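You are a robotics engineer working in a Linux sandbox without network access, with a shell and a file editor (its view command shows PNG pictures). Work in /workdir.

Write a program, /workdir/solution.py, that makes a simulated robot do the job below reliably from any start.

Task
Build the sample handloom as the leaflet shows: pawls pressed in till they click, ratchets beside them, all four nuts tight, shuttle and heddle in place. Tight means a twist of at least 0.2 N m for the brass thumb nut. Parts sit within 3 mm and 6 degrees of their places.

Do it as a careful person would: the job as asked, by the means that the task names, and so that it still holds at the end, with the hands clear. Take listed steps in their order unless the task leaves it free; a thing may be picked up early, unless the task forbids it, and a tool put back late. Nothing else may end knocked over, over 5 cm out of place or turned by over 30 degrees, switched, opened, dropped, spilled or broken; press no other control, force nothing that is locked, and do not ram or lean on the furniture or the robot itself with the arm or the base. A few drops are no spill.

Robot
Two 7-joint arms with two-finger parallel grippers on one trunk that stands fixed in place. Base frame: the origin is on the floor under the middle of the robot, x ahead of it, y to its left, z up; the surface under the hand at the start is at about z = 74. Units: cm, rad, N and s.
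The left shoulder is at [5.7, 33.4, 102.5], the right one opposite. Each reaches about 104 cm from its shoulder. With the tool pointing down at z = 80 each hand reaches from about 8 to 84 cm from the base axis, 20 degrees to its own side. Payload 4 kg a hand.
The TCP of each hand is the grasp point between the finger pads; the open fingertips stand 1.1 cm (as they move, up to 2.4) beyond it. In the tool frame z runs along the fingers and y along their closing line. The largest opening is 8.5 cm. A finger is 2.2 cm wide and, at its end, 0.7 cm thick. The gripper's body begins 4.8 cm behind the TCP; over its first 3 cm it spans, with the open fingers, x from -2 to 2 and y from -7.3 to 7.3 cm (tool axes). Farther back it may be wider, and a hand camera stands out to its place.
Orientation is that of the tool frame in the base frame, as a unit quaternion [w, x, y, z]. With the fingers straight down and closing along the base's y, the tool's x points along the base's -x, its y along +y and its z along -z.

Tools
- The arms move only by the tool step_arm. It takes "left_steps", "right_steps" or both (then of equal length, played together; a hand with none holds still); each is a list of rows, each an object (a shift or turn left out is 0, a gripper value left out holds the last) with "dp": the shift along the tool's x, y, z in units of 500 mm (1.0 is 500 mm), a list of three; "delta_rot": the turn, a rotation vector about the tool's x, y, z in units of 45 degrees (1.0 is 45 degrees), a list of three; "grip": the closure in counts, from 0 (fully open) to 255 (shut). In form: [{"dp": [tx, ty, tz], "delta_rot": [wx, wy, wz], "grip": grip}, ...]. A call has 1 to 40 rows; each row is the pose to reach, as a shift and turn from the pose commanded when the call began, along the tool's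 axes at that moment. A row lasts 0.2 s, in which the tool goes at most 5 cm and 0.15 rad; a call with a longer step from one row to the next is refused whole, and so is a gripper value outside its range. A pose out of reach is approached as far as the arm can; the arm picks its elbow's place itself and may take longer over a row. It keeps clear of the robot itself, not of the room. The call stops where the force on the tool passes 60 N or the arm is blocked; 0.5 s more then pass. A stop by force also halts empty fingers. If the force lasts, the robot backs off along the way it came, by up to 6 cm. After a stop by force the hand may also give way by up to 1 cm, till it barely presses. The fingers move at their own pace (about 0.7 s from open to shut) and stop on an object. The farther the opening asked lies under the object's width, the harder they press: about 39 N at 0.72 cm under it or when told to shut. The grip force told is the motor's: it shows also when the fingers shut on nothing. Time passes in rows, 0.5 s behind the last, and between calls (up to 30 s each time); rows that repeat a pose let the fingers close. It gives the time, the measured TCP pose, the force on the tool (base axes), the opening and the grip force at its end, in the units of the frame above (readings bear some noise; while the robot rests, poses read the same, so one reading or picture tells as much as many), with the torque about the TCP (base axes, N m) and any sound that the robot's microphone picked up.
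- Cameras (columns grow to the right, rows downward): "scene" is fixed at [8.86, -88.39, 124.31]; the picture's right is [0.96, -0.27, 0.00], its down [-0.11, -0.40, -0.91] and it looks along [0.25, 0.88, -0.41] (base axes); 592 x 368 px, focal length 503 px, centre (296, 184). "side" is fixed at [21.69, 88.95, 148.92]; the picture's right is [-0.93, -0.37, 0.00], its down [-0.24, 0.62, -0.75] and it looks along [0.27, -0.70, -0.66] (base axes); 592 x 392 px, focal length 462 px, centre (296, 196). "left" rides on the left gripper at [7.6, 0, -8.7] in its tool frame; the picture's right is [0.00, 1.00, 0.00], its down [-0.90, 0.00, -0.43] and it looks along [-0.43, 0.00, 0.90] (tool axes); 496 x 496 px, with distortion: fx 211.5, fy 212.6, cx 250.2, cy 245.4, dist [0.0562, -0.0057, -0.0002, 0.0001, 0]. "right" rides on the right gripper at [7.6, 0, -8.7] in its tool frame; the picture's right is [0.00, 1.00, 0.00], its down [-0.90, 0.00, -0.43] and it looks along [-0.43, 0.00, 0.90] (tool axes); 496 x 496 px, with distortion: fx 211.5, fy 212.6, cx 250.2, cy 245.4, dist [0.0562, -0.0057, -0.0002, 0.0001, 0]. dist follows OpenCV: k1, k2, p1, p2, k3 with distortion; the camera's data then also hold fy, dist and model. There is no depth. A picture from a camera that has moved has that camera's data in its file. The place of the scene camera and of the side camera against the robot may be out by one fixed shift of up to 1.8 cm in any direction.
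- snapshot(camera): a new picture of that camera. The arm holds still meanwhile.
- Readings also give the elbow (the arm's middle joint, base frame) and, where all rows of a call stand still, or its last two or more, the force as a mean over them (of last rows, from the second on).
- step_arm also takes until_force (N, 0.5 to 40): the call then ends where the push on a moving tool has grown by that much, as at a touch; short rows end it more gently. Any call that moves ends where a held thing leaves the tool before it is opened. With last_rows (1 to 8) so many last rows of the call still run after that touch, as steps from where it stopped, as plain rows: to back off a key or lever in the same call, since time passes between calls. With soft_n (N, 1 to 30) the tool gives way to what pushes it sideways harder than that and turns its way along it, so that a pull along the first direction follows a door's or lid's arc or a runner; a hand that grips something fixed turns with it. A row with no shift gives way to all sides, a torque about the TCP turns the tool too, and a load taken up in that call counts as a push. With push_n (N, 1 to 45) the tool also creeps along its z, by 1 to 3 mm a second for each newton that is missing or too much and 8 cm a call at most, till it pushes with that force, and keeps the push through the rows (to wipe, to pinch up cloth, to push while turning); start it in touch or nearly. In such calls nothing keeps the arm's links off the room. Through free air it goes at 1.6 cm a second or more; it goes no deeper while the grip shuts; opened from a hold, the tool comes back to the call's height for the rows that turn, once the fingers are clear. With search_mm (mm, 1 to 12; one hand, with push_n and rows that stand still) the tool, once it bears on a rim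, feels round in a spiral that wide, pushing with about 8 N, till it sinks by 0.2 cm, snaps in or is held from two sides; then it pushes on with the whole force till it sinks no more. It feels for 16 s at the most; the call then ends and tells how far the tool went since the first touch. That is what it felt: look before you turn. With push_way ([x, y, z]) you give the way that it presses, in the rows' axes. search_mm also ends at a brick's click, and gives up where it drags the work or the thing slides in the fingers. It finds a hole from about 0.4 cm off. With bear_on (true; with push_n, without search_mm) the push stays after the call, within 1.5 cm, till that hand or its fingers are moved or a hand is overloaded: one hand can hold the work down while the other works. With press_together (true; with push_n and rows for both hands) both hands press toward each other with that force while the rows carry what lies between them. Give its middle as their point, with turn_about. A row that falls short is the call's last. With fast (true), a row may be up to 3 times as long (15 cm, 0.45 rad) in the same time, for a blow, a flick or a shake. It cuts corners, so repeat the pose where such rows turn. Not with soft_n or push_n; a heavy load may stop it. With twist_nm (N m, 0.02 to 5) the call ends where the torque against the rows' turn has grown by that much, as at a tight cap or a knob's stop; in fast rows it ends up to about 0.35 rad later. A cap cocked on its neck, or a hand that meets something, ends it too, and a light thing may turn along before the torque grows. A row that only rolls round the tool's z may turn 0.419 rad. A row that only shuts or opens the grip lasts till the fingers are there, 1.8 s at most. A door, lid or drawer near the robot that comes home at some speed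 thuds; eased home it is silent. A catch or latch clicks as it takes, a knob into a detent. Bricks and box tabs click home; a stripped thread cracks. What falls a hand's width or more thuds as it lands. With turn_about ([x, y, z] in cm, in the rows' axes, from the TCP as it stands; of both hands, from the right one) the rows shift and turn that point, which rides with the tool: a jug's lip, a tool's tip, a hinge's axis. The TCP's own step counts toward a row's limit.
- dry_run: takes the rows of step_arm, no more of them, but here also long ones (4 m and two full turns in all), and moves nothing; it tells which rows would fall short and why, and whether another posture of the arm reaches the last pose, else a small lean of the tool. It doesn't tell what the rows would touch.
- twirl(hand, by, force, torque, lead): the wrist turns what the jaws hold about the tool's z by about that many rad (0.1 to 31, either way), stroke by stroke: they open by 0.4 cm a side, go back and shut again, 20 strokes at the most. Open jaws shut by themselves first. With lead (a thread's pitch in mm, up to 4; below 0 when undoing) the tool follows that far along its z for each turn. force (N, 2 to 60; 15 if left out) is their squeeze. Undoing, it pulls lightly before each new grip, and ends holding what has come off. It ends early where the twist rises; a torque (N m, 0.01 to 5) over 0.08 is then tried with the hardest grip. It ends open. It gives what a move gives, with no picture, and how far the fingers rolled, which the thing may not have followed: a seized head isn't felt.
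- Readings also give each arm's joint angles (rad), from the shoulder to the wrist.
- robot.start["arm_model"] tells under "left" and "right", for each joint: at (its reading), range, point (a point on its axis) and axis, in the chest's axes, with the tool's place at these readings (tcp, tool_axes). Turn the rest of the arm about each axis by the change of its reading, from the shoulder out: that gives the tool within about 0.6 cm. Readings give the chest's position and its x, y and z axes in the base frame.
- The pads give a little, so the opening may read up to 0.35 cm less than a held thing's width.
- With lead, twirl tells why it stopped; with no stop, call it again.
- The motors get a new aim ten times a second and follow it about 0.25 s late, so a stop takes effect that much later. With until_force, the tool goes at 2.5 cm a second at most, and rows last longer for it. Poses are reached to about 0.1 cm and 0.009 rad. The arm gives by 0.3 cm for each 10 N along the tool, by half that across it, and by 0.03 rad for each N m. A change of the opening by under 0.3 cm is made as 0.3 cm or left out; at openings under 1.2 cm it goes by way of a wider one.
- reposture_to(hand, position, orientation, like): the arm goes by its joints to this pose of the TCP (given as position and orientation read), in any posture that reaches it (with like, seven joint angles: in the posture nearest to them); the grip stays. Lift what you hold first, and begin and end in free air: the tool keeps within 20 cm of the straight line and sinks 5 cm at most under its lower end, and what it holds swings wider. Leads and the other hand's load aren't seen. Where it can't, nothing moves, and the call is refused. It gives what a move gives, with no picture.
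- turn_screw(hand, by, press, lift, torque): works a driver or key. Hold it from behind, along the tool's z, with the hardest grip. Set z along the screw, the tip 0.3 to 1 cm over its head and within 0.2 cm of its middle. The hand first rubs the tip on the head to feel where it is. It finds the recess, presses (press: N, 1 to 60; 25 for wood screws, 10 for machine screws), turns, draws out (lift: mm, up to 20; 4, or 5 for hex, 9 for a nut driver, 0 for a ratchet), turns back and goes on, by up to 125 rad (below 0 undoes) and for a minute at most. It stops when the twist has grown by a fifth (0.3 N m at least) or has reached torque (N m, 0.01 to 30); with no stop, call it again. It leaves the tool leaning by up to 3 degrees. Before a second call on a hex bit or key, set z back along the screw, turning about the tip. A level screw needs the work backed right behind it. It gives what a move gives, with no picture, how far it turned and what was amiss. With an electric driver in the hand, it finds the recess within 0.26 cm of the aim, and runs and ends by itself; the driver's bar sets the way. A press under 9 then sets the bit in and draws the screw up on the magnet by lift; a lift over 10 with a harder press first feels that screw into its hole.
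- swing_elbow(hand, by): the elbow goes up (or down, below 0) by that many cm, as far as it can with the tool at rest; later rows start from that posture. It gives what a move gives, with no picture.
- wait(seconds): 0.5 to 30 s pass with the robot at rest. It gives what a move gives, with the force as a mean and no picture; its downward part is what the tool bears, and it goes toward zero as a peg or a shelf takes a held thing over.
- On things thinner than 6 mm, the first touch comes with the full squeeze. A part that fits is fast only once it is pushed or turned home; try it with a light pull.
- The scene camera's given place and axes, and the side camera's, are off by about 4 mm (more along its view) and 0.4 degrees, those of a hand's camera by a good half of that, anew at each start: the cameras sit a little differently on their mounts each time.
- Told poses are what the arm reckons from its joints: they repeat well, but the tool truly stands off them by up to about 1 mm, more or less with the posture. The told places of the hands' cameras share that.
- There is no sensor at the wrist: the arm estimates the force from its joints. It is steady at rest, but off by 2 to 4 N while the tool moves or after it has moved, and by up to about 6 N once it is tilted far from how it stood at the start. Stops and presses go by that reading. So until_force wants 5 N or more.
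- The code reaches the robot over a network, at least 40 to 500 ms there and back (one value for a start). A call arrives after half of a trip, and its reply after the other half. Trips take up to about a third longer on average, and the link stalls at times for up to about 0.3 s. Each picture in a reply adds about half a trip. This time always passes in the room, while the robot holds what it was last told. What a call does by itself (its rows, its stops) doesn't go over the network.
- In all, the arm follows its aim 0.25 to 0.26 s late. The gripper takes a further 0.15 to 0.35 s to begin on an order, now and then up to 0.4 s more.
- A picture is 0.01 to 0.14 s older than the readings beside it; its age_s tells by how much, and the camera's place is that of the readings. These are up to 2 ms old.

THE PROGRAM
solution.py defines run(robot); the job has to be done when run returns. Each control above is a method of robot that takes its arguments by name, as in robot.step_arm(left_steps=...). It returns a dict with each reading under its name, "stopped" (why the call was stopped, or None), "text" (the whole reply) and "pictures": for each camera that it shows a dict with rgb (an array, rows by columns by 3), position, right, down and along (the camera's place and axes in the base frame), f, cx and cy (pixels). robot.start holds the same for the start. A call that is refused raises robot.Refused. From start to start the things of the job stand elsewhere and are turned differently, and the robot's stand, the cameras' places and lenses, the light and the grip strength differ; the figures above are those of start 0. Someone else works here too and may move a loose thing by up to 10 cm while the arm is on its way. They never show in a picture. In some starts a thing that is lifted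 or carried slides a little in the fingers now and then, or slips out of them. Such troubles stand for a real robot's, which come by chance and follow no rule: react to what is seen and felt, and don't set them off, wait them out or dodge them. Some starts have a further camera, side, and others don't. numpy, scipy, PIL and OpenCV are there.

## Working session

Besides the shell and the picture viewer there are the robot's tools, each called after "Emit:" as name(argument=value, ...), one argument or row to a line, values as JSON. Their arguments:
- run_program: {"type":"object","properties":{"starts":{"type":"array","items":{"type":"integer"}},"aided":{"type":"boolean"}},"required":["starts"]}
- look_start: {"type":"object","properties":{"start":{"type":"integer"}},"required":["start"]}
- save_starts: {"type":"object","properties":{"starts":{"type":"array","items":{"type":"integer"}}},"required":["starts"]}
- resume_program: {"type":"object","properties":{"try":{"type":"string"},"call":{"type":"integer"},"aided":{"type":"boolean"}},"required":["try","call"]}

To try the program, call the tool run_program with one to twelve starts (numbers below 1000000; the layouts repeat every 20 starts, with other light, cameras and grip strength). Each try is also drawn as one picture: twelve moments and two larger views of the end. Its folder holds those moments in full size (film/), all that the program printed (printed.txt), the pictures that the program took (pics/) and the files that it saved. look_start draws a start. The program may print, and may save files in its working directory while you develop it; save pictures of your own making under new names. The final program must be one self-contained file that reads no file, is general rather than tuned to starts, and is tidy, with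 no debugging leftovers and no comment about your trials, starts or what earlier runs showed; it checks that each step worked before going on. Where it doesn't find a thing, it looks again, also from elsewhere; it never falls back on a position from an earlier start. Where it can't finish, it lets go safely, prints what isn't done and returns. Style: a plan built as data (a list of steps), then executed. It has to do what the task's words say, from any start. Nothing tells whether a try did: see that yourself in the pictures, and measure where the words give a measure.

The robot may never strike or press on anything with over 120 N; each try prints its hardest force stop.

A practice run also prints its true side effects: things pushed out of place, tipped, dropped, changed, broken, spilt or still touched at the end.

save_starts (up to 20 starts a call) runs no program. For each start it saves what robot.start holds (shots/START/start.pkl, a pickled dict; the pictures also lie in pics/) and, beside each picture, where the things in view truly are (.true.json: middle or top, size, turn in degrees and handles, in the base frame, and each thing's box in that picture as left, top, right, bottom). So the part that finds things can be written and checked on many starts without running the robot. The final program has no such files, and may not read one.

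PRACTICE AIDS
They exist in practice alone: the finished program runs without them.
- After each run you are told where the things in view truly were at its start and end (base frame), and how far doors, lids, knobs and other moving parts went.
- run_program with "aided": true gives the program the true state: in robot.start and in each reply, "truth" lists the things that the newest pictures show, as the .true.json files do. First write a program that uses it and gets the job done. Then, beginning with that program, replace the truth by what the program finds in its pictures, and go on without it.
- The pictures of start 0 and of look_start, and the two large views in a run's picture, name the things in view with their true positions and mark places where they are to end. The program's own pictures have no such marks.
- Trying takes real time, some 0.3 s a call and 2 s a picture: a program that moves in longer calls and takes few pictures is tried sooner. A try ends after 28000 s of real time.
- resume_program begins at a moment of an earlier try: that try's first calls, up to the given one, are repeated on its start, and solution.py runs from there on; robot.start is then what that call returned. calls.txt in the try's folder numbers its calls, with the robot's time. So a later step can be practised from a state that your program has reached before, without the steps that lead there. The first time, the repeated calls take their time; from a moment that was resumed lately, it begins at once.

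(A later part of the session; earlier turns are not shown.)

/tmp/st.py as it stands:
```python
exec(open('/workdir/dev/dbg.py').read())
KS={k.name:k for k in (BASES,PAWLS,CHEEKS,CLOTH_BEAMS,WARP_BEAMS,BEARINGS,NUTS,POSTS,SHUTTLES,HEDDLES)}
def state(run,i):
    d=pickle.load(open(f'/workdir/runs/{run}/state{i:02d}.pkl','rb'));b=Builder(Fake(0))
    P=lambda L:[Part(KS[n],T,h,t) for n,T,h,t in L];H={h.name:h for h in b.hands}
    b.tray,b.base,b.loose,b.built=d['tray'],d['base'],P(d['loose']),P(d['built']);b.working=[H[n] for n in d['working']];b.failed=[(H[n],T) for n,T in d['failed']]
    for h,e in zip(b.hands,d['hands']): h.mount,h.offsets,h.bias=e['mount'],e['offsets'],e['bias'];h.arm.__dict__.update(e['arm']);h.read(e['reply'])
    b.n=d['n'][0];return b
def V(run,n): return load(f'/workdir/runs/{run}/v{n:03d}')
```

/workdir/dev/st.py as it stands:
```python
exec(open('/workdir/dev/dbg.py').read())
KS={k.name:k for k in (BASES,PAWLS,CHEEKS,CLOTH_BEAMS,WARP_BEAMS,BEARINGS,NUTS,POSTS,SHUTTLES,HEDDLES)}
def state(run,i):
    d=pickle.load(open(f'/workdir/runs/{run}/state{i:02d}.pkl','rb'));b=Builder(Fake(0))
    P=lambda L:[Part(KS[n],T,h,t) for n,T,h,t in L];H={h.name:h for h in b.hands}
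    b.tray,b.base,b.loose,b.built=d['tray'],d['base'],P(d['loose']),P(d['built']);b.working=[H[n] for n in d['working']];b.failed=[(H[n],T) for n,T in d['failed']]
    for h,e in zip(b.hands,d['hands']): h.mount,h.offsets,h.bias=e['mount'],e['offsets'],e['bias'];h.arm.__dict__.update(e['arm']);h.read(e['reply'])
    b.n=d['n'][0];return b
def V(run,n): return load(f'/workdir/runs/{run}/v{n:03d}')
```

Emit:
run_program(
  starts=[40],
)

```text
start 40: the program ran to its end; ended at 3858 s after 1801 calls; force stops 0; side effects: none; picture: runs/019_start40/film.png
truly, at the start (base frame, cm): loom cheek middle [44.5, 25.0, 77.3], turned -90.0 degrees; heddle block middle [29.3, 27.7, 77.5], turned -28.0 degrees; loom cheek middle [48.0, 30.3, 77.3], turned 88.0 degrees; heddle block middle [64.8, 47.9, 75.0], turned 69.0 degrees; warp beam middle [41.2, -13.9, 77.2], turned -90.0 degrees; cloth beam middle [41.2, -21.6, 77.2], turned -90.0 degrees; bearing block middle [28.3, 39.8, 75.5], turned 81.0 degrees; bearing block middle [28.5, 46.1, 75.5], turned -89.0 degrees; bearing block middle [45.5, 41.0, 75.5], turned -90.0 degrees; bearing block middle [25.9, 34.3, 75.5], turned 76.0 degrees; rigid heddle middle [44.5, 35.5, 79.2], turned 0.0 degrees; orange stick shuttle middle [44.5, -28.5, 76.2], turned 0.0 degrees; ratchet pawl middle [27.5, 0.5, 78.0], turned -90.0 degrees; ratchet pawl middle [27.5, -5.5, 78.0], turned -90.0 degrees; brass thumb nut middle [32.3, -34.1, 75.6], turned 168.0 degrees; brass thumb nut middle [40.9, -37.4, 75.6], turned -172.0 degrees
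truly, at the end (base frame, cm): loom cheek middle [44.3, 18.7, 78.9], turned -89.0 degrees; heddle block middle [44.3, 18.6, 82.9], turned 91.0 degrees; loom cheek middle [44.5, -4.3, 78.9], turned 91.0 degrees; heddle block middle [44.6, -10.4, 77.5], turned 89.0 degrees; warp beam middle [54.4, 5.7, 81.1], turned -179.0 degrees; cloth beam middle [34.4, 5.5, 81.1], turned -179.0 degrees; bearing block middle [35.4, 18.6, 82.1], turned 90.0 degrees; bearing block middle [53.2, 18.7, 82.1], turned -90.0 degrees; bearing block middle [53.3, -4.3, 82.1], turned -90.0 degrees; bearing block middle [35.6, -4.4, 82.1], turned 90.0 degrees; rigid heddle middle [43.2, 4.2, 81.7], turned -116.0 degrees; orange stick shuttle middle [40.5, 7.1, 81.1], turned -89.0 degrees; ratchet pawl middle [51.5, -6.9, 78.3], turned -90.0 degrees; ratchet pawl middle [37.4, -7.0, 78.3], turned -90.0 degrees; brass thumb nut middle [51.7, -4.3, 83.6], turned 102.0 degrees; brass thumb nut middle [51.6, 18.7, 83.6], turned 164.0 degrees
back left bearing block: a bearing block slipped out of the left hand
front left nut: a thumb nut slipped out of the right hand
front left nut: a thumb nut slipped out of the right hand
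heddle: the heddle is not in its place
A heddle is no longer where it was.
A heddle is no longer where it was.
A heddle is no longer where it was.
heddle: a heddle is not to be found
heddle: a heddle is not to be found
heddle: a heddle is not to be found
heddle: a heddle is not to be found
heddle: a heddle is not to be found
heddle: a heddle is not to be found
A heddle is no longer where it was.
A heddle is no longer where it was.
heddle: a heddle is not to be found
heddle: a heddle is not to be found
Stopped: the heddle could not be put in. Not done: heddle.
```

View /workdir/runs/019_start40/film.png

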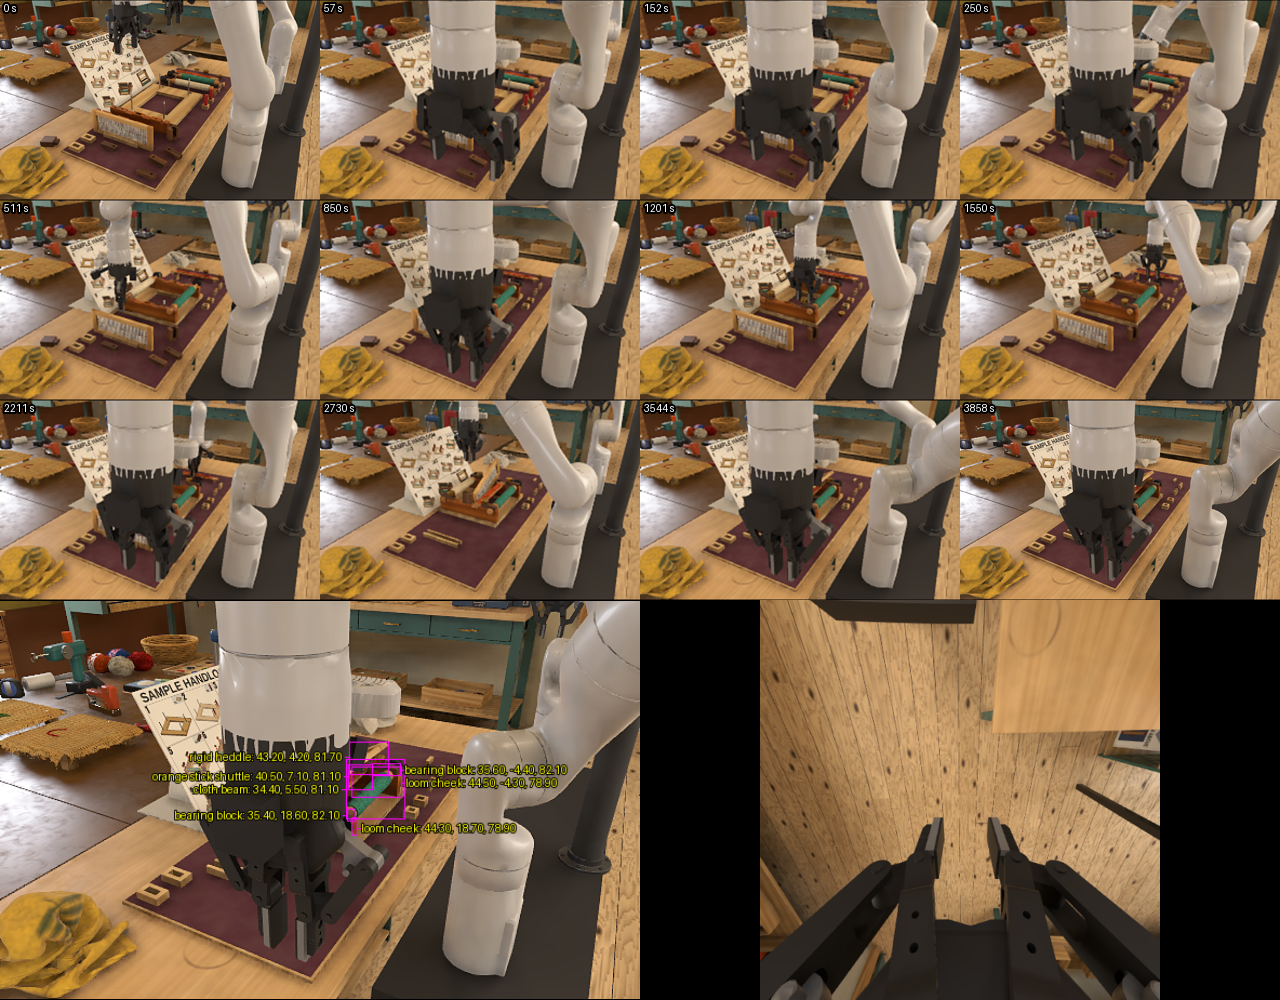

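```bash
cd /workdir; grep -v '^    \[v' runs/019_start40/log.txt | cut -c1-200 | head -150
```

```text
calibrated right [44.45 7.07 76.45 0.08 0.02 0] [-0.23 -0.15 -0.12 -0.01 -0.11 0.09] 0.82
found cloth beam [39.57 -21.83 77.21 90.04 0 0.01] 0.70
found warp beam [39.57 -14.14 77.24 90.06 0 0] 0.69
found shuttle [44.39 -28.71 76.29 -90.01 0 0] 0.80
found pawl [27.44 -5.76 77.98 -0.06 0 -0.01] 0.72
found pawl [27.38 0.22 77.92 -88.54 0 0] 0.71
found thumb nut [46.9 -39.65 74.93 -92.84 8.98 0] 0.75
found thumb nut [40.78 -37.6 75.59 0 0 0] 0.72
found thumb nut [52.85 -33.37 75.47 -84.17 1.86 0] 0.76
found thumb nut [32.14 -34.33 75.56 19.74 1.61 0] 0.82
calibrated left [44.51 7.31 76.54 -0.04 0.02 -0.01] [-0.01 0.04 -0.1 -0.07 -0.08 0.11] 0.80
found cheek [44.46 24.76 77.28 180 -0.03 0.04] 0.82
found cheek [47.95 30.04 77.24 -2.06 0.07 0.01] 0.77
found bearing block [45.47 40.76 75.45 0 0.01 -0.01] 0.75
found bearing block [28.27 39.53 75.5 170.67 0 0] 0.71
found bearing block [25.82 34.08 75.52 165.98 0 0] 0.76
found bearing block [28.5 45.88 75.52 0.68 -0.01 0] 0.79
found heddle block [29.26 27.45 77.45 -118.18 0.01 0.01] 0.75
found heddle block [64.79 47.66 74.97 114.99 0 90] 0.78
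found heddle [44.45 35.28 79.11 90.06 0.03 0.08] 0.71
== state00 at call 91
examined pawl [27.47 0.3 77.99 -92.24 0 0] 0.75 2
move back pawl right True 0.07 [27.47 0.3 79.94 87.76 0 180] [51.53 -7.07 80.25 90.08 0 180] (0 0 0.40) 2.60
  take right [27.47 0.3 77.98 88.31 0 0] by [0 0 -0.01 0.55 0 0] 0.75 0.73 39
  held 1.19 [-0.01 0.02 0.01 -0.23 0 0] [-0.6 0.9 0.9]
  in hand ([0 0 0.01] 0.52) 16
  base [44.42 7.1 76.4 0.08] by [-0.04 0.03 0] 0.80 325
  in hand ([0 0 0] 0.44) 14
  base [44.46 7.1 76.4 0.13] by [0.05 0 0.05] 0.80 238
  lowered [0.04 0.04 0.92] [-0.7 1 0.3]
  searched [-0.01 -0.08 -0.01] he right tool went since the first touch: [-0.04, -0.15, -0.94] | stopped in row 3 (right hand): it sank and bears again, or is held from two sides; the commanded pose i
    !c112 step_arm time_s: 198.3 | heard: snap
back pawl: done
time 201.40 cpu 33.85
== state01 at call 114
examined pawl [27.43 -5.71 78.03 -1.78 0.61 -0.59] 0.80 2
move front pawl right True 0.09 [27.45 -5.69 79.98 88.23 0.59 -179.39] [37.44 -7.07 80.25 90.13 0 -180] (0 0 0.40) 2.60
  take right [27.45 -5.72 78.01 88.31 0.59 0.61] by [-0.01 -0.01 -0.02 0.08 0 0] 0.78 0.72 39
  held 1.19 [0.03 0 0 0.01 0.26 -0.13] [-0.3 0.3 1]
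  in hand ([0 0 0] 0.59) 16
  base [44.45 7.07 76.4 -0.14] by [-0.02 -0.02 -0.27] 0.78 347
  in hand ([0 0 0] 0.52) 15
  base [44.48 7.08 76.4 -0.05] by [0.03 0.01 0.08] 0.72 236
  lowered [0.05 0.06 0.93] [-1 -0.5 -0.1]
  searched [-0.06 -0.03 -0.01] he right tool went since the first touch: [-0.11, -0.1, -0.89] | stopped in row 3 (right hand): it sank and bears again, or is held from two sides; the commanded pose is
    !c138 step_arm time_s: 235.0 | heard: snap
front pawl: done
time 238.00 cpu 34.44
== state02 at call 140
examined cheek [44.46 24.79 77.2 -179.86 0.02 -0.01] 0.85 2
move left cheek right True 0.38 [44.46 24.79 79.74 -179.86 0.02 179.99] [44.49 18.58 81.43 179.95 0 -180] (0 0 1.50) 3.40
  take right [44.48 24.85 77.17 -179.97 0.02 -0.01] by [-0.02 -0.06 -0.04 -0.11 0 0] 0.80 0.72 208
  held 2.02 [0 -0.03 -0.07 0.04 -0.32 -0.11] [0.5 -0.4 1.5]
  in hand ([0 -0.01 -0.02] 0.47) ([0.02 -0.08 0.06] 0.66) 155
  base [44.46 7.01 76.4 0.1] by [-0.02 -0.07 0.16] 0.81 310
  lowered [-0.02 0.02 -0.07] [-0.5 -0.7 -0.1]
  base [44.46 7.09 76.4 0.07] by [0 0.08 -0.03] 0.74 260
  base [44.42 7.02 76.4 -0.02] by [-0.04 -0.07 -0.09] 0.83 240
  confirm [0.31 -0.06 0.46] [-0.04 0.02 -0.07] 0.82 420
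left cheek: done
time 293.50 cpu 36.10
== state03 at call 165
examined cheek [47.98 30.08 77.21 -2.08 0 0] 0.84 2
move right cheek left True 1.89 [47.96 29.78 79.72 -2.08 0 -170] [44.42 -4.48 81.43 -0.02 0 -180] (0 0 1.50) 3.40
  take left [47.98 30.08 77.23 -2.08 0 0] by [0 0 0.01 -0.01 0 0] 0.81 0.72 235
  held 2.02 [-0.06 0.03 -0.03 0.13 -0.28 -0.25] [-1 -0.6 2.5]
  in hand ([0 0 0.04] 0.53) 147
  base [44.45 7.03 76.4 0.04] by [0.03 0.01 0.06] 0.84 386
  lowered [-0.01 0.04 -0.16] [-0.5 0 0.2]
  base [44.45 7.05 76.4 0.03] by [0 0.02 -0.01] 0.74 300
  base [44.46 7.03 76.4 -0.06] by [0.01 -0.02 -0.09] 0.81 296
  confirm [0.39 0.22 -0.32] [-0.03 -0.04 -0.07] 0.83 439
right cheek: done
time 356.60 cpu 37.41
== state04 at call 191
examined warp beam [39.65 -14.12 77.2 89.97 0 0] 0.72 2
move warp beam left True 0.56 [41.65 -14.12 78.67 179.97 0 180] [54.46 5.02 82.59 89.94 0 180] (0 -2 0) 4.45
  take left [39.64 -14.09 77.2 -90.03 0 -180] by [-0.03 0.01 0 0 0 0] 0.69 0.58 158
  held 3.02 [-0.02 -0.02 0.02 -0.03 -0.23 -0.11] [1.1 0 1.1]
  in hand ([0 0 0.01] 0.68) 81
  base [44.43 6.99 76.4 -0.06] by [-0.03 -0.04 0] 0.68 456
  in hand ([0 0 0.01] 0.70) 81
  base [44.45 7.04 76.4 0.06] by [0.02 0.04 0.11] 0.71 326
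  lowered [0.01 -0.06 -0.01] [0.2 0 0.1]
  base [44.46 7.03 76.4 0.11] by [0.01 0 0.06] 0.71 473
  base [44.4 7.07 76.4 -0.07] by [-0.06 0.04 -0.18] 0.73 606
  confirm [0.01 0 -0.22] [-0.03 0.01 -0.08] 0.63 349
warp beam: done
time 410.80 cpu 38.72
== state05 at call 217
examined cloth beam [39.64 -21.81 77.17 89.94 0 0.04] 0.71 2
move cloth beam left True 0.55 [41.64 -21.81 78.64 -0.06 0.04 180] [34.4 5.09 82.59 -90.07 0 -180] (0 -2 0) 4.45
  take left [39.66 -21.82 77.18 89.94 0 0.04] by [-0.01 -0.01 0.01 0 0 0] 0.68 0.59 176
  held 3.02 [-0.02 -0.03 0.01 -0.17 -0.08 -0.23] [-0.3 -0.5 -0.2]
  in hand ([0 0 0.02] 0.38) ([-0.09 -0.15 1.56] 0.57) 100
  base [44.4 7.06 76.4 0.05] by [0 -0.01 0.11] 0.65 544
  in hand ([0 0 0] 0.52) 100
  base [44.41 7.05 76.4 0.05] by [0 -0.01 0] 0.68 391
  lowered [-0 -0.03 0.1] [-0.2 0.3 -0.2]
  base [44.41 7.07 76.4 -0.01] by [0 0.01 -0.06] 0.69 502
  base [44.4 7 76.4 0] by [-0.01 -0.07 0.01] 0.78 608
  confirm [0.39 0 -0.26] [-0.02 -0.07 -0.06] 0.55 365
cloth beam: done
time 456.80 cpu 39.88
== state06 at call 241
examined bearing block [28.54 45.87 75.39 1.13 0 0] 0.86 2
move back left bearing block left True 2.05 [27.67 45.85 77.74 1.13 15 180] [52.53 18.5 84.45 0 15 180] (-1.50 0 0) 3.40
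  take left [28.53 45.88 75.4 1.13 0 0] by [-0.01 0 0 0.01 0 0] 0.87 0.86 66
  held 2.02 [0 0.03 0 0.17 0.18 0.29] [1.5 0.7 -0.2]
    !c256 step_arm time_s: 483.8 | heard: thud | stopped in row 15 (left hand): the held thing left the tool; the commanded pose is now the measured one
back left bearing block: a bearing block slipped out of the left hand
found bearing block [49.41 29.48 75.46 0.53 0 0] 0.80
  base [44.38 7.04 76.4 0.13] by [-0.02 0.04 0.13] 0.72 3139
examined bearing block [49.44 29.48 75.43 0.61 0 0] 0.82 2
move back left bearing block left True 2.33 [47.95 29.16 77.84 0.61 0 -170] [51.85 18.56 84.53 0.13 0 -180] (-1.50 0 0) 3.40
  take left [49.44 29.48 75.42 0.5 0 0] by [0 0 -0.01 -0.11 0 0] 0.81 0.76 72
  held 2.09 [-0.08 -0.03 0.04 0.14 0.17 -0.01] [0.6 -0.9 1.1]
  in hand ([0 0 0] 0.58) 56
  base [44.43 7.03 76.4 0.1] by [0.06 -0.01 -0.03] 0.73 550
  lowered [0.02 -0.01 1.54] [-1.3 0.5 0.7]
  searched [-0.16 0.03 -0.15] he left tool went since the first touch: [-0.18, 0.07, -1.47] | stopped in row 3 (left hand): it sank and bears again, or is held from two sides; the commanded pose is no
  base [44.41 7.01 76.4 0.07] by [-0.03 -0.02 -0.03] 0.71 579
  base [44.4 6.96 76.4 0.05] by [-0.01 -0.05 -0.01] 0.76 745
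  confirm [-0.39 1.82 -0.7] [-0.03 0.01 -0.09] 0.73 133
back left bearing block: done
time 542.40 cpu 47.32
== state07 at call 296
examined bearing block [28.29 39.51 75.43 170.81 0 0] 0.79 2
move front left bearing block left True 2.93 [29.82 39.57 77.83 -9.19 0 170] [36.89 18.46 84.53 0.05 0 -180] (-1.50 0 0) 3.40
  take left [28.29 39.51 75.42 170.92 0 0] by [0 0 -0.01 0.11 0 0] 0.78 0.74 76
  held 2.09 [0.01 0.04 -0.01 0.13 -0.02 -0.01] [-0.2 0.3 1.1]
  in hand ([0 0 0] 0.49) 50
  base [44.45 7.02 76.4 0.13] by [0.05 0.06 0.07] 0.79 437
  lowered [-0 -0.02 1.69] [-0.5 -1.1 -0.2]
  searched [0.03 0.01 -0.21] he left tool went since the first touch: [0.01, 0.0, -1.79] | stopped in row 3 (left hand): it sank and bears again, or is held from two sides; the commanded pose is now t
  base [44.44 7.04 76.4 0.12] by [-0.01 0.02 0] 0.78 419
  base [44.43 7.03 76.4 0.3] by [-0.02 -0.01 0.18] 0.71 360
  confirm [-0.73 -0.91 1.77] [0.13 -0.01 0.02] 0.80 152
front left bearing block: done
time 584.40 cpu 49.65
== state08 at call 321
examined bearing block [45.5 40.74 75.45 0.22 0.05 -1.01] 0.77 2
move back right bearing block left True 3.08 [45.5 40.77 77.06 -89.77 -1.01 179.95] [53.49 -4.42 83.71 -89.7 0 -180] (0 0 0) 7.20
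  take left [45.49 40.75 75.43 0.06 0.2 -0.69] by [-0.01 0.01 -0.02 -0.16 0.16 0.31] 0.79 0.76 81
  held 5.80 [-0.03 -0.06 -0.04 -0.1 -0.12 -0.04] [0.4 -0.5 -1]
  in hand ([-0.01 -0.01 0] 0.62) 66
  base [44.46 7.03 76.4 0.02] by [0.03 0.01 -0.29] 0.65 718
  lowered [-0.05 -0.05 1.35] [-1 -0.6 1.2]
  searched [-0.19 -0.05 -0.08] he left tool went since the first touch: [-0.16, -0.01, -1.41] | stopped in row 3 (left hand): it sank and bears again, or is held from two sides; the commanded pose is 
  base [44.44 7.06 76.4 -0.01] by [-0.02 0.02 -0.03] 0.67 674
```

```bash
cd /workdir; grep -v '^    \[v' runs/019_start40/log.txt | cut -c1-330 | sed -n 151,345p
```

```text
  base [44.42 7.07 76.4 -0.05] by [-0.02 0.01 -0.04] 0.67 530
  confirm [0.43 1.79 -0.08] [-0.14 -0.03 -0.08] 0.73 163
back right bearing block: done
time 629.80 cpu 54.21
== state09 at call 345
examined bearing block [25.79 34.13 75.48 165.99 0 0] 0.79 2
move front right bearing block left False 9.91 [26.47 33.96 78.12 -14.01 15 180] [39.2 -18.93 78.14 0.08 15 180] (0 0 0) 3.40
  take left [25.8 34.11 75.47 165.82 0 0] by [-0.02 0.01 -0.01 -0.17 0 0] 0.79 0.80 72
  held 2.02 [-0.02 0.02 -0.03 -0.15 -0.16 -0.05] [-0.1 -0.1 1.1]
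  in hand ([0.01 0.01 -0.01] 0.52) 48
  lowered [0.01 0.05 0.02] [-0.4 -1.4 0.4]
examined bearing block [38.52 -18.92 75.38 -179.99 0 0] 0.88 2
move front right bearing block left True 2.32 [41.25 -18.92 77.74 -179.99 -15 -180] [38.14 -4.42 84.45 179.95 -15 -180] (-2.10 0 0) 3.40
  take left [38.5 -18.92 75.38 -179.96 0 0] by [0.02 0 -0.01 0.03 0 0] 0.88 0.86 58
  held 2.02 [-0.01 -0.03 0.02 0.11 0.06 -0.37] [0.3 0.4 0.3]
  in hand ([0 0 0] 0.51) ([0.13 -0.13 -3.64] 0.69) 46
  base [44.38 7.05 76.4 0.06] by [-0.04 -0.02 0.11] 0.73 429
  lowered [0.03 0.02 1.39] [0 -1.4 -0.6]
  searched [0.04 -0.02 0.04] he left tool went since the first touch: [0.03, -0.06, -1.38] | stopped in row 3 (left hand): it sank and bears again, or is held from two sides; the commanded pose is now the measure
  base [44.39 7.02 76.4 0.15] by [0.01 -0.02 0.09] 0.72 453
  base [44.38 7.04 76.4 0.11] by [-0.01 0.02 -0.05] 0.69 1008
  confirm [-0.68 -0.12 0.19] [0 -0 0.02] 0.69 122
front right bearing block: done
time 736.80 cpu 63.21
== state10 at call 394
examined thumb nut [40.78 -37.56 75.56 15.1 1.54 0] 0.79 2
move back left nut right True 0.46 [40.83 -37.55 77.66 75.11 0.77 -178.67] [51.56 18.56 85.71 60.11 0 -180] (0 0 0) 3.96
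  take right [40.79 -37.56 75.57 75.11 0.94 -178.82] by [0 0.01 -0.01 0 -0.17 -0.15] 0.72 0.60 69
  held 2.52 [0.01 0.13 -0.06 0.31 0.04 0.09] [-1.3 1.1 0.2]
  in hand ([-0.01 0 0] 0.60) 45
  base [44.49 6.99 76.4 0.28] by [0.11 -0.05 0.17] 0.75 613
  lowered [-0 0.01 -0.04] [-1.6 -1.1 4]
  base [44.47 6.96 76.4 0.32] by [-0.02 -0.03 0.04] 0.75 612
  base [44.42 6.98 76.4 0.18] by [-0.05 0.02 -0.14] 0.75 567
  confirm [-0.06 3.84 -1.59] [-0 -0.04 -0.06] 0.67 144
  base [44.44 7.03 76.4 0.24] by [0.02 0.05 0.06] 0.65 705
  twirled [0.06 0.05 -0.21] [-1.1 2.2 0.8] time_s: 850.4 | fingers rolled: 15.184 | strokes: 6
  twirled [-0.05 -0.14 -0.22] [-2.3 1.3 0.6] time_s: 924.0 | fingers rolled: 15.533 | strokes: 6
  twirled [0.04 0.09 -0.04] [0.2 2.4 1] time_s: 976.7 | fingers rolled: 7.208 | strokes: 5 | stopped: the twist at the wrist rose to the torque asked for
  base [44.46 6.98 76.4 0.31] by [0.02 -0.05 0.07] 0.70 586
  base [44.45 6.98 76.4 0.1] by [-0.01 0 -0.22] 0.77 622
  confirm [0.03 3.77 0.69] [0.02 0.01 -0] 0.76 124
back left nut: done
time 980.80 cpu 65.44
== state11 at call 432
examined thumb nut [52.81 -33.43 75.59 -5.43 5.56 0] 0.73 2
move front left nut right False 2.72 [53.01 -33.45 77.69 -5.43 5.56 180] [41.49 -18.93 77.71 0.08 0 180] (0 0 0) 3.96
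  take right [52.81 -33.45 75.58 -5.42 4.53 -0.56] by [0 -0.02 -0.01 0.01 -1.04 -0.56] 0.76 0.79 59
  held 2.74 [0.02 -0.01 0.03 -0.01 0.19 0.01] [-0.4 0.4 1.7]
  in hand ([0 0 0] 0.41) ([-0.22 0.35 -0.6] 0.53) 51
  lowered [0.01 -0.01 -0.33] [-0.7 -0.4 1.5]
examined thumb nut [41.81 -19.03 75.62 41.86 3.58 0] 0.74 2
move front left nut right False 12.18 [41.9 -18.94 77.72 41.86 3.58 180] [41.49 -18.93 77.71 30.08 0 180] (0 0 0) 3.96
  take right [41.81 -19.03 75.59 41.85 3.16 0.3] by [0.01 0 -0.02 0 -0.43 0.3] 0.75 0.71 63
  held 2.74 [0 0 0.03 -0.04 -0.34 0.18] [-1.4 1.2 1.5]
  in hand ([0 0 0] 0.54) 51
  lowered [0 0.09 -0] [-1.1 2 2.9]
examined thumb nut [41.47 -18.84 75.55 -13.1 5.01 0] 0.80 2
move front left nut right False 12.22 [41.64 -18.88 77.65 -13.1 5.01 180] [41.49 -18.93 77.71 0.08 0 180] (0 0 0) 3.96
  take right [41.47 -18.85 75.55 -13.11 3.9 0.28] by [0.01 0 0 0 -1.11 0.28] 0.81 0.81 58
  held 2.74 [-0.01 -0.01 0.01 -0.13 -0.05 -0.05] [-2.2 3 1.4]
  in hand ([0 0 0] 0.50) 51
  lowered [0.05 0.01 -0.11] [-2.2 2.1 0.1]
examined thumb nut [41.62 -18.95 75.63 0 0 0] 0.65 2
move front left nut right True 0.04 [41.62 -18.95 77.74 60 0 180] [37.23 18.47 85.71 60.1 0 -180] (0 0 0) 3.96
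  take right [41.64 -18.94 75.62 -120 0 -180] by [-0.02 -0.01 0.02 0 0 0] 0.66 0.66 71
  held 2.66 [-0.08 -0.02 0.06 -0.1 0.22 0.14] [-0.4 0.8 2.3]
    !c498 step_arm time_s: 1073.3 | stopped in row 3 (right hand): the held thing left the tool; the commanded pose is now the measured one
front left nut: a thumb nut slipped out of the right hand
found thumb nut [41.7 -18.93 75.62 66.15 5.11 0] 0.80
  base [44.4 7 76.4 0.09] by [-0.06 0.03 -0.01] 0.70 3170
examined thumb nut [32.17 -34.3 75.55 14.48 3.55 0] 0.77 2
move front left nut right False 3.37 [32.3 -34.26 77.65 44.52 3.07 -178.22] [26.45 7.05 77.71 30.08 0 180] (0 0 0) 3.96
  take right [32.16 -34.31 75.56 44.55 3.88 1.94] by [-0.02 0 0.01 0 0.81 0.16] 0.80 0.79 59
  held 2.66 [-0.09 0.02 0.01 0.04 -0.11 -0.18] [-1.9 0.9 1]
    !c535 step_arm time_s: 1140.2 | stopped in row 4 (right hand): the held thing left the tool; the commanded pose is now the measured one
front left nut: a thumb nut slipped out of the right hand
found thumb nut [26.6 7.22 75.62 -144.07 7.98 0] 0.78
  base [44.4 7.04 76.4 0.16] by [0 0.04 0.07] 0.67 3256
examined thumb nut [41.74 -18.85 75.56 -96.57 1.66 0] 0.77 2
move front left nut left True 0.09 [41.73 -18.91 77.67 -96.57 1.66 -180] [37.16 18.52 85.71 -89.84 0 180] (0 0 0) 3.96
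  take left [41.74 -18.85 75.55 83.43 -2.1 179.62] by [0 0 0.01 0 0.44 -0.38] 0.79 0.74 58
  held 2.74 [-0.06 0.03 -0.03 -0.25 -0.37 0.13] [-1.3 1 0.4]
  in hand ([0 0 0] 0.56) 51
  base [44.41 7 76.4 0.14] by [0.02 -0.04 -0.02] 0.68 551
  lowered [0.06 0.02 -0.04] [0.5 0.8 0.6]
  base [44.39 6.98 76.4 0.21] by [-0.03 -0.02 0.07] 0.69 600
  base [44.41 6.96 76.4 0.15] by [0.02 -0.02 -0.06] 0.71 551
  confirm [0.01 0.51 1.44] [0.05 0.01 0.02] 0.67 143
  base [44.41 6.99 76.4 0.22] by [0.01 0.04 0.07] 0.60 629
  twirled [0.02 0.06 -0.32] [-0.2 -0.7 -0.3] time_s: 1274.5 | fingers rolled: 15.882 | strokes: 6
  twirled [-0.04 -0.06 -0.21] [-0.7 0.7 -1.1] time_s: 1335.8 | fingers rolled: 12.566 | strokes: 5
  twirled [0.01 0.02 -0.14] [-0.6 0.4 0] time_s: 1397.8 | fingers rolled: 8.988 | strokes: 6 | stopped: the twist at the wrist rose to the torque asked for
  base [44.33 7.02 76.4 0.29] by [-0.08 0.02 0.07] 0.68 705
  base [44.3 7 76.4 0.27] by [-0.03 -0.02 -0.02] 0.70 737
  confirm [0.03 -2.23 -1.67] [0.07 0.01 -0.04] 0.69 127
front left nut: done
time 1401.70 cpu 76.66
== state12 at call 588
examined thumb nut [26.55 7.25 75.54 -120.73 4.14 0] 0.70 2
move back right nut left False 2.83 [26.47 7.12 77.64 -150.8 3.58 177.93] [41.49 -18.93 77.71 -149.92 0 -180] (0 0 0) 3.96
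  take left [26.53 7.25 75.58 29.24 -2.38 1.65] by [-0.01 0.01 0.04 -0.01 1.2 -0.42] 0.68 0.68 62
  held 2.52 [0.06 0.01 0.01 0.1 0.42 0.03] [0.5 1 1.2]
  in hand ([0 0 0] 0.54) 45
  lowered [0 0.01 0] [-0.1 0.3 0.9]
examined thumb nut [41.48 -18.96 75.59 -174.81 5.07 0] 0.70 2
move back right nut left False 12.21 [41.3 -18.98 77.69 -174.81 5.07 180] [41.49 -18.93 77.71 -179.92 0 -180] (0 0 0) 3.96
  take left [41.48 -18.97 75.58 -174.8 5.73 0.67] by [0 0 -0.01 0 0.66 0.67] 0.70 0.69 59
  held 2.74 [0.04 0 0.06 -0.23 -0.09 -0.08] [-0.3 0 0.5]
  in hand ([0 0 0] 0.50) 51
  lowered [-0.03 0 0.04] [-1.1 1.1 0.8]
examined thumb nut [41.39 -18.97 75.62 154.19 8.71 0] 0.68 2
move back right nut left False 12.31 [41.1 -18.83 77.71 154.19 8.71 180] [41.49 -18.93 77.71 150.08 0 180] (0 0 0) 3.96
  take left [41.39 -18.98 75.58 154.19 8.42 1.23] by [0 0.01 -0.05 0 -0.29 1.23] 0.68 0.65 57
  held 2.56 [0.02 0.07 -0.02 -0.06 -0.23 0.08] [-0.1 -0.1 0]
  in hand ([0 0 0] 0.37) ([0.04 0.03 6.47] 0.55) 45
  lowered [0.03 -0.05 -0.03] [-0.8 2 0.8]
examined thumb nut [41.57 -19.05 75.66 132.94 11.72 0] 0.71 2
move back right nut left False 12.63 [41.28 -18.74 77.72 -47.06 -11.72 180] [41.49 -18.93 77.71 -59.92 0 -180] (0 0 0) 3.96
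  take left [41.56 -19.07 75.64 -47.06 -11.45 -0.28] by [0 -0.02 -0.02 0 0.27 -0.28] 0.63 0.49 71
  held 2.74 [-0.04 -0.07 0.03 -0.07 -0.07 -0.27] [0.7 -0.2 -0.3]
  in hand ([0 0 0] 0.30) ([0.04 -0.04 -9.47] 0.55) 51
  lowered [0.03 0.01 0.07] [0 0.3 -1]
examined thumb nut [41.51 -18.82 75.57 -120.76 7.6 0] 0.69 2
move back right nut left False 12.29 [41.36 -19.06 77.66 -120.76 7.6 -180] [41.49 -18.93 77.71 -119.92 0 -180] (0 0 0) 3.96
  take left [41.48 -18.81 75.52 -120.76 6.54 -0.36] by [0.01 -0.03 -0.06 0 -1.07 -0.36] 0.71 0.73 56
  held 2.66 [0.02 -0.08 0 0.06 -0.11 0.05] [-0.2 0.8 0.9]
  in hand ([0 0 0] 0.44) 47
  lowered [-0.02 -0.14 -0.12] [-1.9 0.8 4.6]
examined thumb nut [41.4 -19.13 75.58 0 0 0] 0.72 2
move back right nut left True 0.05 [41.4 -19.13 77.69 -90 0 180] [51.56 -4.47 85.71 -89.73 0 -180] (0 0 0) 3.96
  take left [41.4 -19.13 75.59 90 0 -180] by [0 0 0 0 0 0] 0.69 0.63 71
  held 2.52 [-0.02 -0.05 -0.01 -0.16 0 0] [0.2 0.2 0.6]
  in hand ([0 0 0] 0.57) 45
  base [44.36 6.99 76.4 0.17] by [0.06 -0.01 -0.1] 0.63 739
  lowered [0.01 -0.01 -0.04] [-0.9 0.1 -0.1]
  base [44.35 7 76.4 0.26] by [-0.02 0 0.09] 0.66 764
  base [44.37 7 76.4 0.1] by [0.02 0 -0.16] 0.70 1000
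  confirm [0.05 2.91 1.71] [-0.09 0.02 -0.13] 0.73 144
  base [44.38 6.98 76.4 0.19] by [0.01 -0.02 0.1] 0.63 793
  twirled [-0.02 0.02 -0.15] [0.4 0.5 -0.6] time_s: 1640.4 | fingers rolled: 15.533 | strokes: 6
  twirled [0.01 0.01 -0.16] [-0.4 0.1 -0.7] time_s: 1701.0 | fingers rolled: 12.392 | strokes: 5
  twirled [0.05 -0.03 -0.05] [-0.1 -1.1 -1.9] time_s: 1765.6 | fingers rolled: 9.652 | strokes: 6 | stopped: the twist at the wrist rose to the torque asked for
  base [44.39 6.98 76.4 0.1] by [0.02 0 -0.09] 0.66 752
  base [44.37 7.03 76.4 0.16] by [-0.03 0.05 0.06] 0.63 990
  confirm [0.05 1.54 3.55] [-0.02 0.03 -0.06] 0.69 127
back right nut: done
time 1770.10 cpu 84.21
== state13 at call 722
examined thumb nut [46.85 -39.69 74.85 -81.62 9.07 0] 0.79 2
move front right nut right False 3.21 [46.9 -40.07 77.23 68.06 -7.85 -175.43] [41.49 -18.93 78.01 60.08 0 180] (0 0 0) 3.96
  take right [46.87 -39.71 74.86 68.11 -7.27 4.35] by [0 -0.02 0.01 0 0.58 -0.21] 0.76 0.66 62
  held 2.52 [0.02 0.01 0.01 0.22 -0.1 0.09] [-1 0.9 3.5]
  in hand ([0 0 0] 0.50) 45
  lowered [0.07 -0.02 -0.06] [-0.3 1.8 1.8]
examined thumb nut [41.58 -18.97 75.59 48.94 4 0] 0.74 2
move front right nut right False 12.21 [41.68 -18.86 77.69 48.94 4 180] [41.49 -18.93 77.71 60.08 0 180] (0 0 0) 3.96
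  take right [41.59 -18.97 75.56 48.94 3.89 0.32] by [0.01 0 -0.02 0 -0.11 0.32] 0.77 0.79 58
  held 2.66 [-0.01 0.01 -0.02 -0.25 0.03 0.05] [-1.2 1.8 1.6]
  in hand ([0.01 0.01 0] 0.44) 47
  lowered [-0.04 -0.02 -0.03] [0.2 1.6 1.1]
examined thumb nut [41.54 -18.95 75.54 0 0 0] 0.76 2
move front right nut right True 0.05 [41.54 -18.95 77.64 30 0 180] [37.2 -4.49 85.71 30.16 0 -180] (0 0 0) 3.96
  take right [41.54 -18.95 75.56 -150 0 -180] by [0 0 -0.02 0 0 0] 0.68 0.69 71
  held 2.74 [0.02 -0.05 -0.04 0.09 -0.08 0.14] [-1.4 1.8 3.8]
  in hand ([-0.01 0 0] 0.59) 51
  base [44.34 6.98 76.4 0.33] by [-0.03 -0.04 0.16] 0.70 651
  lowered [0.01 0.01 -0.06] [0.6 2.5 -1.9]
  base [44.35 6.96 76.4 0.43] by [0.01 -0.02 0.1] 0.70 713
  base [44.39 6.94 76.4 0.49] by [0.04 -0.02 0.06] 0.74 737
  confirm [0 -0.11 -1.42] [-0.01 -0.01 -0.06] 0.75 143
  base [44.37 6.96 76.4 0.48] by [-0.02 0.02 0] 0.59 745
  twirled [-0.03 0.1 -0.1] [-1.8 2.2 1.3] time_s: 1933.3 | fingers rolled: 16.581 | strokes: 6
  twirled [-0.04 -0.03 -0.16] [-2.2 2.4 2.1] time_s: 1993.5 | fingers rolled: 12.566 | strokes: 5
  twirled [0.04 0.02 -0.12] [-1.4 3.4 2.3] time_s: 2047.7 | fingers rolled: 8.552 | strokes: 5 | stopped: the twist at the wrist rose to the torque asked for
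  base [44.28 6.95 76.4 0.44] by [-0.09 0 -0.04] 0.69 924
  base [44.32 6.95 76.4 0.4] by [0.04 -0.01 -0.04] 0.70 881
  confirm [0 0.07 2.19] [-0 0.01 0.02] 0.74 142
front right nut: done
time 2051.80 cpu 88.73
== state14 at call 798
examined heddle block [29.28 27.46 77.44 -118.03 0.01 0.01] 0.86 2
move left heddle block left True 2.19 [29.67 27.25 80.2 -28.03 14.99 -179.99] [44.24 18.89 85.56 90.4 15 -180] (0 0 1.10) 5.00
  take left [29.27 27.46 77.43 -118.04 0.01 0.01] by [0.01 -0.01 -0.01 -0.01 0 0] 0.86 0.83 86
  held 3.60 [-0.04 0.01 -0.01 -0.24 0.14 -0.32] [0.7 0.2 -1]
  in hand ([0 0 0.01] 0.60) 63
  base [44.38 6.97 76.4 0.6] by [0.06 0.02 0.2] 0.66 819
  in hand ([0 0 0] 0.62) 63
  base [44.4 6.95 76.4 0.57] by [0.02 -0.02 -0.02] 0.67 810
  lowered [0.01 0 0.04] [-0.7 0.8 -0.6]
  base [44.4 6.93 76.4 0.52] by [0.01 -0.01 -0.06] 0.66 882
  base [44.39 6.93 76.4 0.38] by [-0.01 -0.01 -0.14] 0.71 965
  confirm [0.48 -0.68 -0.29] [0.01 -0.03 0.03] 0.80 178
left heddle block: done
time 2099.40 cpu 90.75
```

```bash
cd /workdir; awk '/== state15/,0' runs/019_start40/log.txt | cut -c1-330 | head -90
```

```text
== state15 at call 825
    [v218 c828]
    [v219 c830]
examined heddle block [64.8 47.66 74.97 114.83 0 90] 0.78 2
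move right heddle block left False 16.63 [65.8 48.13 76.68 24.83 0 -180] [42.59 -19.03 77.52 -5.08 0 180] (0 0 1.10) 5.00
    [v220 c834]
  take left [64.82 47.66 74.95 114.86 0 90] by [-0.01 -0.02 0.02 0 0.02 0] 0.77 0.76 89
  held 3.60 [0 -0.02 -0.04 0.03 0.08 -0.14] [0.6 1.3 -2.3]
    [v221 c842]
  in hand ([0 0 0.01] 0.55) 69
  lowered [-0.04 0.03 -0.04] [-0.6 -0.6 -1.3]
    [v222 c853]
    [v223 c857]
examined heddle block [41.39 -18.91 75.76 85.11 0 90] 0.80 2
move right heddle block right True 8.44 [44.26 -19.16 77.54 175.11 -45 180] [44.48 -6.35 85.68 -89.62 45 -180] (0 0 1.10) 5.00
    [v224 c860]
  take right [41.4 -18.92 75.74 85.15 0 90] by [0 -0.02 0.01 0 0.04 0] 0.79 0.78 64
  held 3.60 [-0.03 -0.03 0 0.19 -0.2 0.19] [-0.6 2.7 1.2]
    [v225 c867]
  in hand ([-0.01 -0.01 0.01] 0.50) ([-0.11 0.01 3.11] 0.71) 54
  base [44.28 7 76.4 0.38] by [-0.1 0.07 0] 0.65 1253
    [v226 c869]
  in hand ([-0.01 0 0] 0.50) ([0.16 0.12 1.05] 0.69) 54
  base [44.3 7.03 76.4 0.36] by [0.02 0.04 -0.02] 0.66 1068
  lowered [-0.04 -0.13 0.16] [-1.1 2.9 2.9]
    [v227 c875]
  base [44.28 6.99 76.4 0.42] by [-0.02 -0.04 0.06] 0.66 1091
    [v228 c877]
  base [44.26 6.96 76.4 0.48] by [-0.03 -0.03 0.06] 0.68 1180
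  confirm [-0.26 -0.28 -0.2] [-0.04 0.04 0.01] 0.88 138
right heddle block: done
time 2194.50 cpu 94.44
== state16 at call 877
    [v229 c879]
    [v230 c881]
examined shuttle [44.36 -28.71 76.29 -89.91 0.01 0] 0.77 2
move shuttle right True 0.55 [44.36 -28.71 78.14 -179.91 0 179.99] [40.46 6.93 82.9 90.48 0 180] (0 0 0) 4.00
    [v231 c883]
  take right [44.36 -28.69 76.28 -89.97 0.01 0] by [-0.02 0 -0.01 -0.05 0 0] 0.72 0.59 172
  held 2.59 [-0.03 -0.04 -0.03 -0.19 -0.23 -0.34] [-0.6 2.1 3]
    [v232 c891]
  in hand ([0.01 0 0.01] 0.61) 125
  base [44.37 6.96 76.4 0.49] by [0.11 0 0] 0.62 762
    [v233 c894]
  in hand ([0.01 0 0] 0.65) 125
  base [44.41 6.96 76.4 0.52] by [0.04 0 0.03] 0.62 496
  lowered [-0.04 0.03 0.13] [-0.5 3 2.3]
    [v234 c900]
  base [44.44 6.95 76.4 0.53] by [0.03 -0.01 0.01] 0.62 732
    [v235 c902]
  base [44.36 6.97 76.4 0.46] by [-0.08 0.02 -0.07] 0.72 1390
  confirm [0.25 0.63 -0.06] [0.02 -0.04 0.11] 0.74 362
shuttle: done
time 2234.10 cpu 95.48
== state17 at call 902
    [v236 c906]
    [v237 c908]
examined heddle [44.49 35.25 79.13 90.02 0.01 0.03] 0.65 2
move heddle left True 0.55 [44.49 35.25 84.58 0.02 0.03 179.99] [44.36 6.97 92.05 -89.54 0 180] (0 0 3.70) 2.60
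    [v238 c910]
  take left [44.49 35.25 79.13 90 0 0.03] by [0 0 0 -0.02 0 0] 0.67 0.67 84
  held 1.19 [-0.03 -0.05 -0.05 -0.34 0.26 0.23] [-0.4 -0.4 0.5]
    [v239 c918]
  in hand ([0 0 0] 0.42) ([-1.87 -0.04 0.36] 0.67) 48
  base [44.34 6.96 76.4 0.41] by [-0.02 -0.01 -0.04] 0.64 1301
  lowered [-0.03 0.01 1.31] [0 0.5 -0.2]
  searched [-0.23 0.21 -3.15] the left tool went since the first touch: [-0.21, 0.01, -0.41]
    [v240 c925]
  base [44.35 6.94 76.4 0.43] by [0.01 -0.02 0.02] 0.62 1170
    [v241 c927]
  base [44.34 6.95 76.4 0.33] by [-0.01 0.01 -0.1] 0.63 1519
  confirm [-1.14 1.34 0.94] [0.03 0.72 -0.03] 0.32 335
    [v242 c929]
  base [44.3 6.96 76.4 0.52] by [-0.04 0.02 0.19] 0.66 1355
  confirm [-0.66 1.43 0] [-0.04 -0.95 -0.08] 0.32 610
    [v243 c931]
  base [44.35 6.95 76.4 0.34] by [0.05 -0.01 -0.19] 0.68 1333
  confirm [-0.35 0.68 -0.09] [-0.02 0.07 -0.17] 0.34 898
heddle: the heddle is not in its place
    [v244 c934]
    [v245 c936]
    [v246 c940]
  base [44.37 6.95 76.4 0.41] by [0.01 -0.01 0.07] 0.63 3811
    [v247 c942]
    [v248 c944]
examined heddle [44.24 7.2 86.47 0.43 0.02 0] 0.35 2
    [v249 c946]
examined heddle [44.2 7.18 86.37 0.59 0.08 -0.02] 0.39 3
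A heddle is no longer where it was.
    [v250 c948]
```

```bash
cd /workdir; cat dev/dbg.py; cat dev/cases.py
```

```text
import glob as _g, pickle, sys, os, time
for _f in sorted(_g.glob('/workdir/src/[a-y]_*.py')): exec(compile(open(_f).read(),_f,'exec'))
np.set_printoptions(precision=3,suppress=True,linewidth=170)
CAMT=frame([7.6,0,-8.7],[-0.9022,0,-0.4313],[-0.4313,0,0.9022])
def oldview(f,mount=None,opening=8.52):
    pic=pickle.load(open(f+'.pkl','rb'))['pic']; v=View(pic,mount)
    v.blockers=(gripper(opening)).moved(v.told@inv(CAMT)); v.name=f.split('/')[-1]; return v
def draw(view,items,others=Solids(),sc=3,crop=True,size=None,reach=2):
    im=cv2.resize(view.rgb[...,::-1],None,fx=sc,fy=sc,interpolation=cv2.INTER_CUBIC); allp=[]
    for shape,T in items:
        e=match_edges(view,shape,T,others,reach); allp.append(view.project(apply(T,shape.skin)))
        for p,m,s in zip(e.pixels,e.misses,e.strengths):
            c=(0,255,0) if s*np.exp(-0.5*(m/0.8)**2)>0.5 else (255,255,0)
            cv2.circle(im,tuple(np.round(((p+0.5)*sc-0.5)*16).astype(int)),14,c,-1,cv2.LINE_AA,4)
    if crop and allp:
        a=np.concatenate(allp); lo=np.clip(a.min(0)-12,0,480);hi=np.clip(a.max(0)+12,16,496)
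        im=im[int(lo[1]*sc):int(hi[1]*sc),int(lo[0]*sc):int(hi[0]*sc)]
    im=cv2.rotate(im,cv2.ROTATE_180)
    if size:
        k=size/max(im.shape[:2]); im=cv2.resize(im,None,fx=k,fy=k,interpolation=cv2.INTER_AREA if k<1 else cv2.INTER_CUBIC)
    return im
def sheet(name,ims,W=1800):
    rows=[];cur=[]
    for im in ims:
        im=im[:,:W]
        if sum(i.shape[1] for i in cur)+im.shape[1]>W: rows.append(cur);cur=[]
        cur.append(im)
    rows.append(cur);out=[]
    for r in rows:
        h=max(i.shape[0] for i in r); a=np.hstack([cv2.copyMakeBorder(i,0,h-len(i),0,0,0) for i in r]); out.append(a)
    w=max(a.shape[1] for a in out)
    cv2.imwrite('/workdir/v/'+name+'.png',np.vstack([cv2.copyMakeBorder(a,0,0,0,w-a.shape[1],0) for a in out]))
def lines(views,shape,T,others=Solids(),reach=3,minn=8,thr=0.05):
    "per straight model edge: how far it should move (part frame)"
    G={}
    for v in views:
        e=match_edges(v,shape,T,others,reach); P=apply(inv(T),e.points);S=e.slopes@T[:3,:3]
        for p,s,m,w in zip(P,S,e.misses,e.strengths):
            a=np.argmin(abs(s)); 
            if abs(s[a])>0.02*norm(s) or w<0.5 or (shape.solids.is_rod.any() and shape.solids[shape.solids.is_rod].distance(p)[0]<0.01): continue
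            k=('xyz'[a],)+tuple(np.round(np.delete(p,a),2)+0.0); G.setdefault(k,[]).append((*np.delete(s,a),m))
    for k in sorted(G):
        A=np.array(G[k])
        if len(A)<minn: continue
        w=np.ones(len(A))
        for _ in range(10):
            N=(A[:,:2].T*w)@A[:,:2]+np.eye(2)*20;x=np.linalg.solve(N,(A[:,:2].T*w)@A[:,2]);r=A[:,2]-A[:,:2]@x;w=1/(1+(r/0.5)**2)
        if (abs(x)>thr).any(): print(k[0],np.array(k[1:]),'->',(np.array(k[1:])+x).round(2),'n',len(A),'sd',np.sqrt(np.diag(inv(N))).round(2),'r %.2f'%np.median(abs(r)))
def ypr(T): return np.r_[T[:3,3],Rotation.from_matrix(T[:3,:3]).as_euler('ZYX',degrees=True)].round(2)
PIC=dict(f=211.5,fy=212.6,cx=250.2,cy=245.4,dist=(0.0562,-0.0057))
def load(f):
    d=pickle.load(open(f if f.endswith('.pkl') else f+'.pkl','rb')); T=d['told']
    v=View(dict(PIC,rgb=cv2.imdecode(d['rgb'],1),position=T[:3,3],down=T[:3,1],along=T[:3,2]),d['mount'],Solids(*d['blockers'])); v.d=d; return v
def raw(v,sc=1.2,c=None,r=None):
    im=v.rgb[...,::-1]
    if c is not None:
        u=np.round(v.project(np.array(c,float))).astype(int); im=cv2.copyMakeBorder(im,r,r,r,r,0)[u[1]:u[1]+2*r,u[0]:u[0]+2*r]
    return cv2.rotate(cv2.resize(im,None,fx=sc,fy=sc,interpolation=cv2.INTER_CUBIC),cv2.ROTATE_180)
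def ortho(view,o,u,v,nu,nv,S=40,g=1):
    a=(np.arange(int(nu*S))+0.5)/S-nu/2;b=nv/2-(np.arange(int(nv*S))+0.5)/S
    A,B=np.meshgrid(a,b);W=np.array(o,float)+A[...,None]*np.array(u,float)+B[...,None]*np.array(v,float)
    uv=view.project(W).astype(np.float32)
    im=cv2.remap(view.rgb,uv[...,0],uv[...,1],cv2.INTER_CUBIC)[...,::-1].copy()
    ks=[k for k in range(-int(nu/2),int(nu/2)+1) if k%g==0];js=[k for k in range(-int(nv/2),int(nv/2)+1) if k%g==0]
    for k in ks:
        x=int((k+nu/2)*S); cv2.putText(im,str(k),(x-6,12),0,0.35,(0,255,255),1)
        for j in js: y=int((nv/2-j)*S); im[max(y-1,0):y+1,max(x-1,0):x+1]=(0,255,0)
    for j in js: cv2.putText(im,str(j),(2,int((nv/2-j)*S)+4),0,0.35,(0,255,255),1)
    return im
def DBG(*a): pass
class Fake:
    def __init__(s,k): s.start=pickle.load(open(f'/workdir/shots/{k}/start.pkl','rb'))
exec(open('/workdir/dev/st.py').read())
import re
def pose_of(a): 
    T=shift(a[:3]);T[:3,:3]=Rotation.from_euler('ZYX',a[3:6],degrees=True).as_matrix();return T
def cases(pat,what='take'):
    "yields run, state no, kind, view numbers (since the move before), pose"
    for d in sorted(_g.glob('/workdir/runs/'+pat)):
        f=d+'/log.txt' if os.path.exists(d+'/log.txt') else d+'/printed.txt';R=d.split('/')[-1];i=None;vs=[]
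        for l in open(f):
            if l.startswith('== state'): i=int(l[8:10]);vs=[]
            elif l.startswith('    [v'): vs.append(int(l[6:9]))
            elif l.startswith('examined'): kind=KS[l[9:l.index('[')-1]]
            elif l.startswith('  '+what) and i is not None:
                yield R,i,kind,list(vs),pose_of(np.array(l[l.index('[')+1:l.index(']')].split(),float))
```

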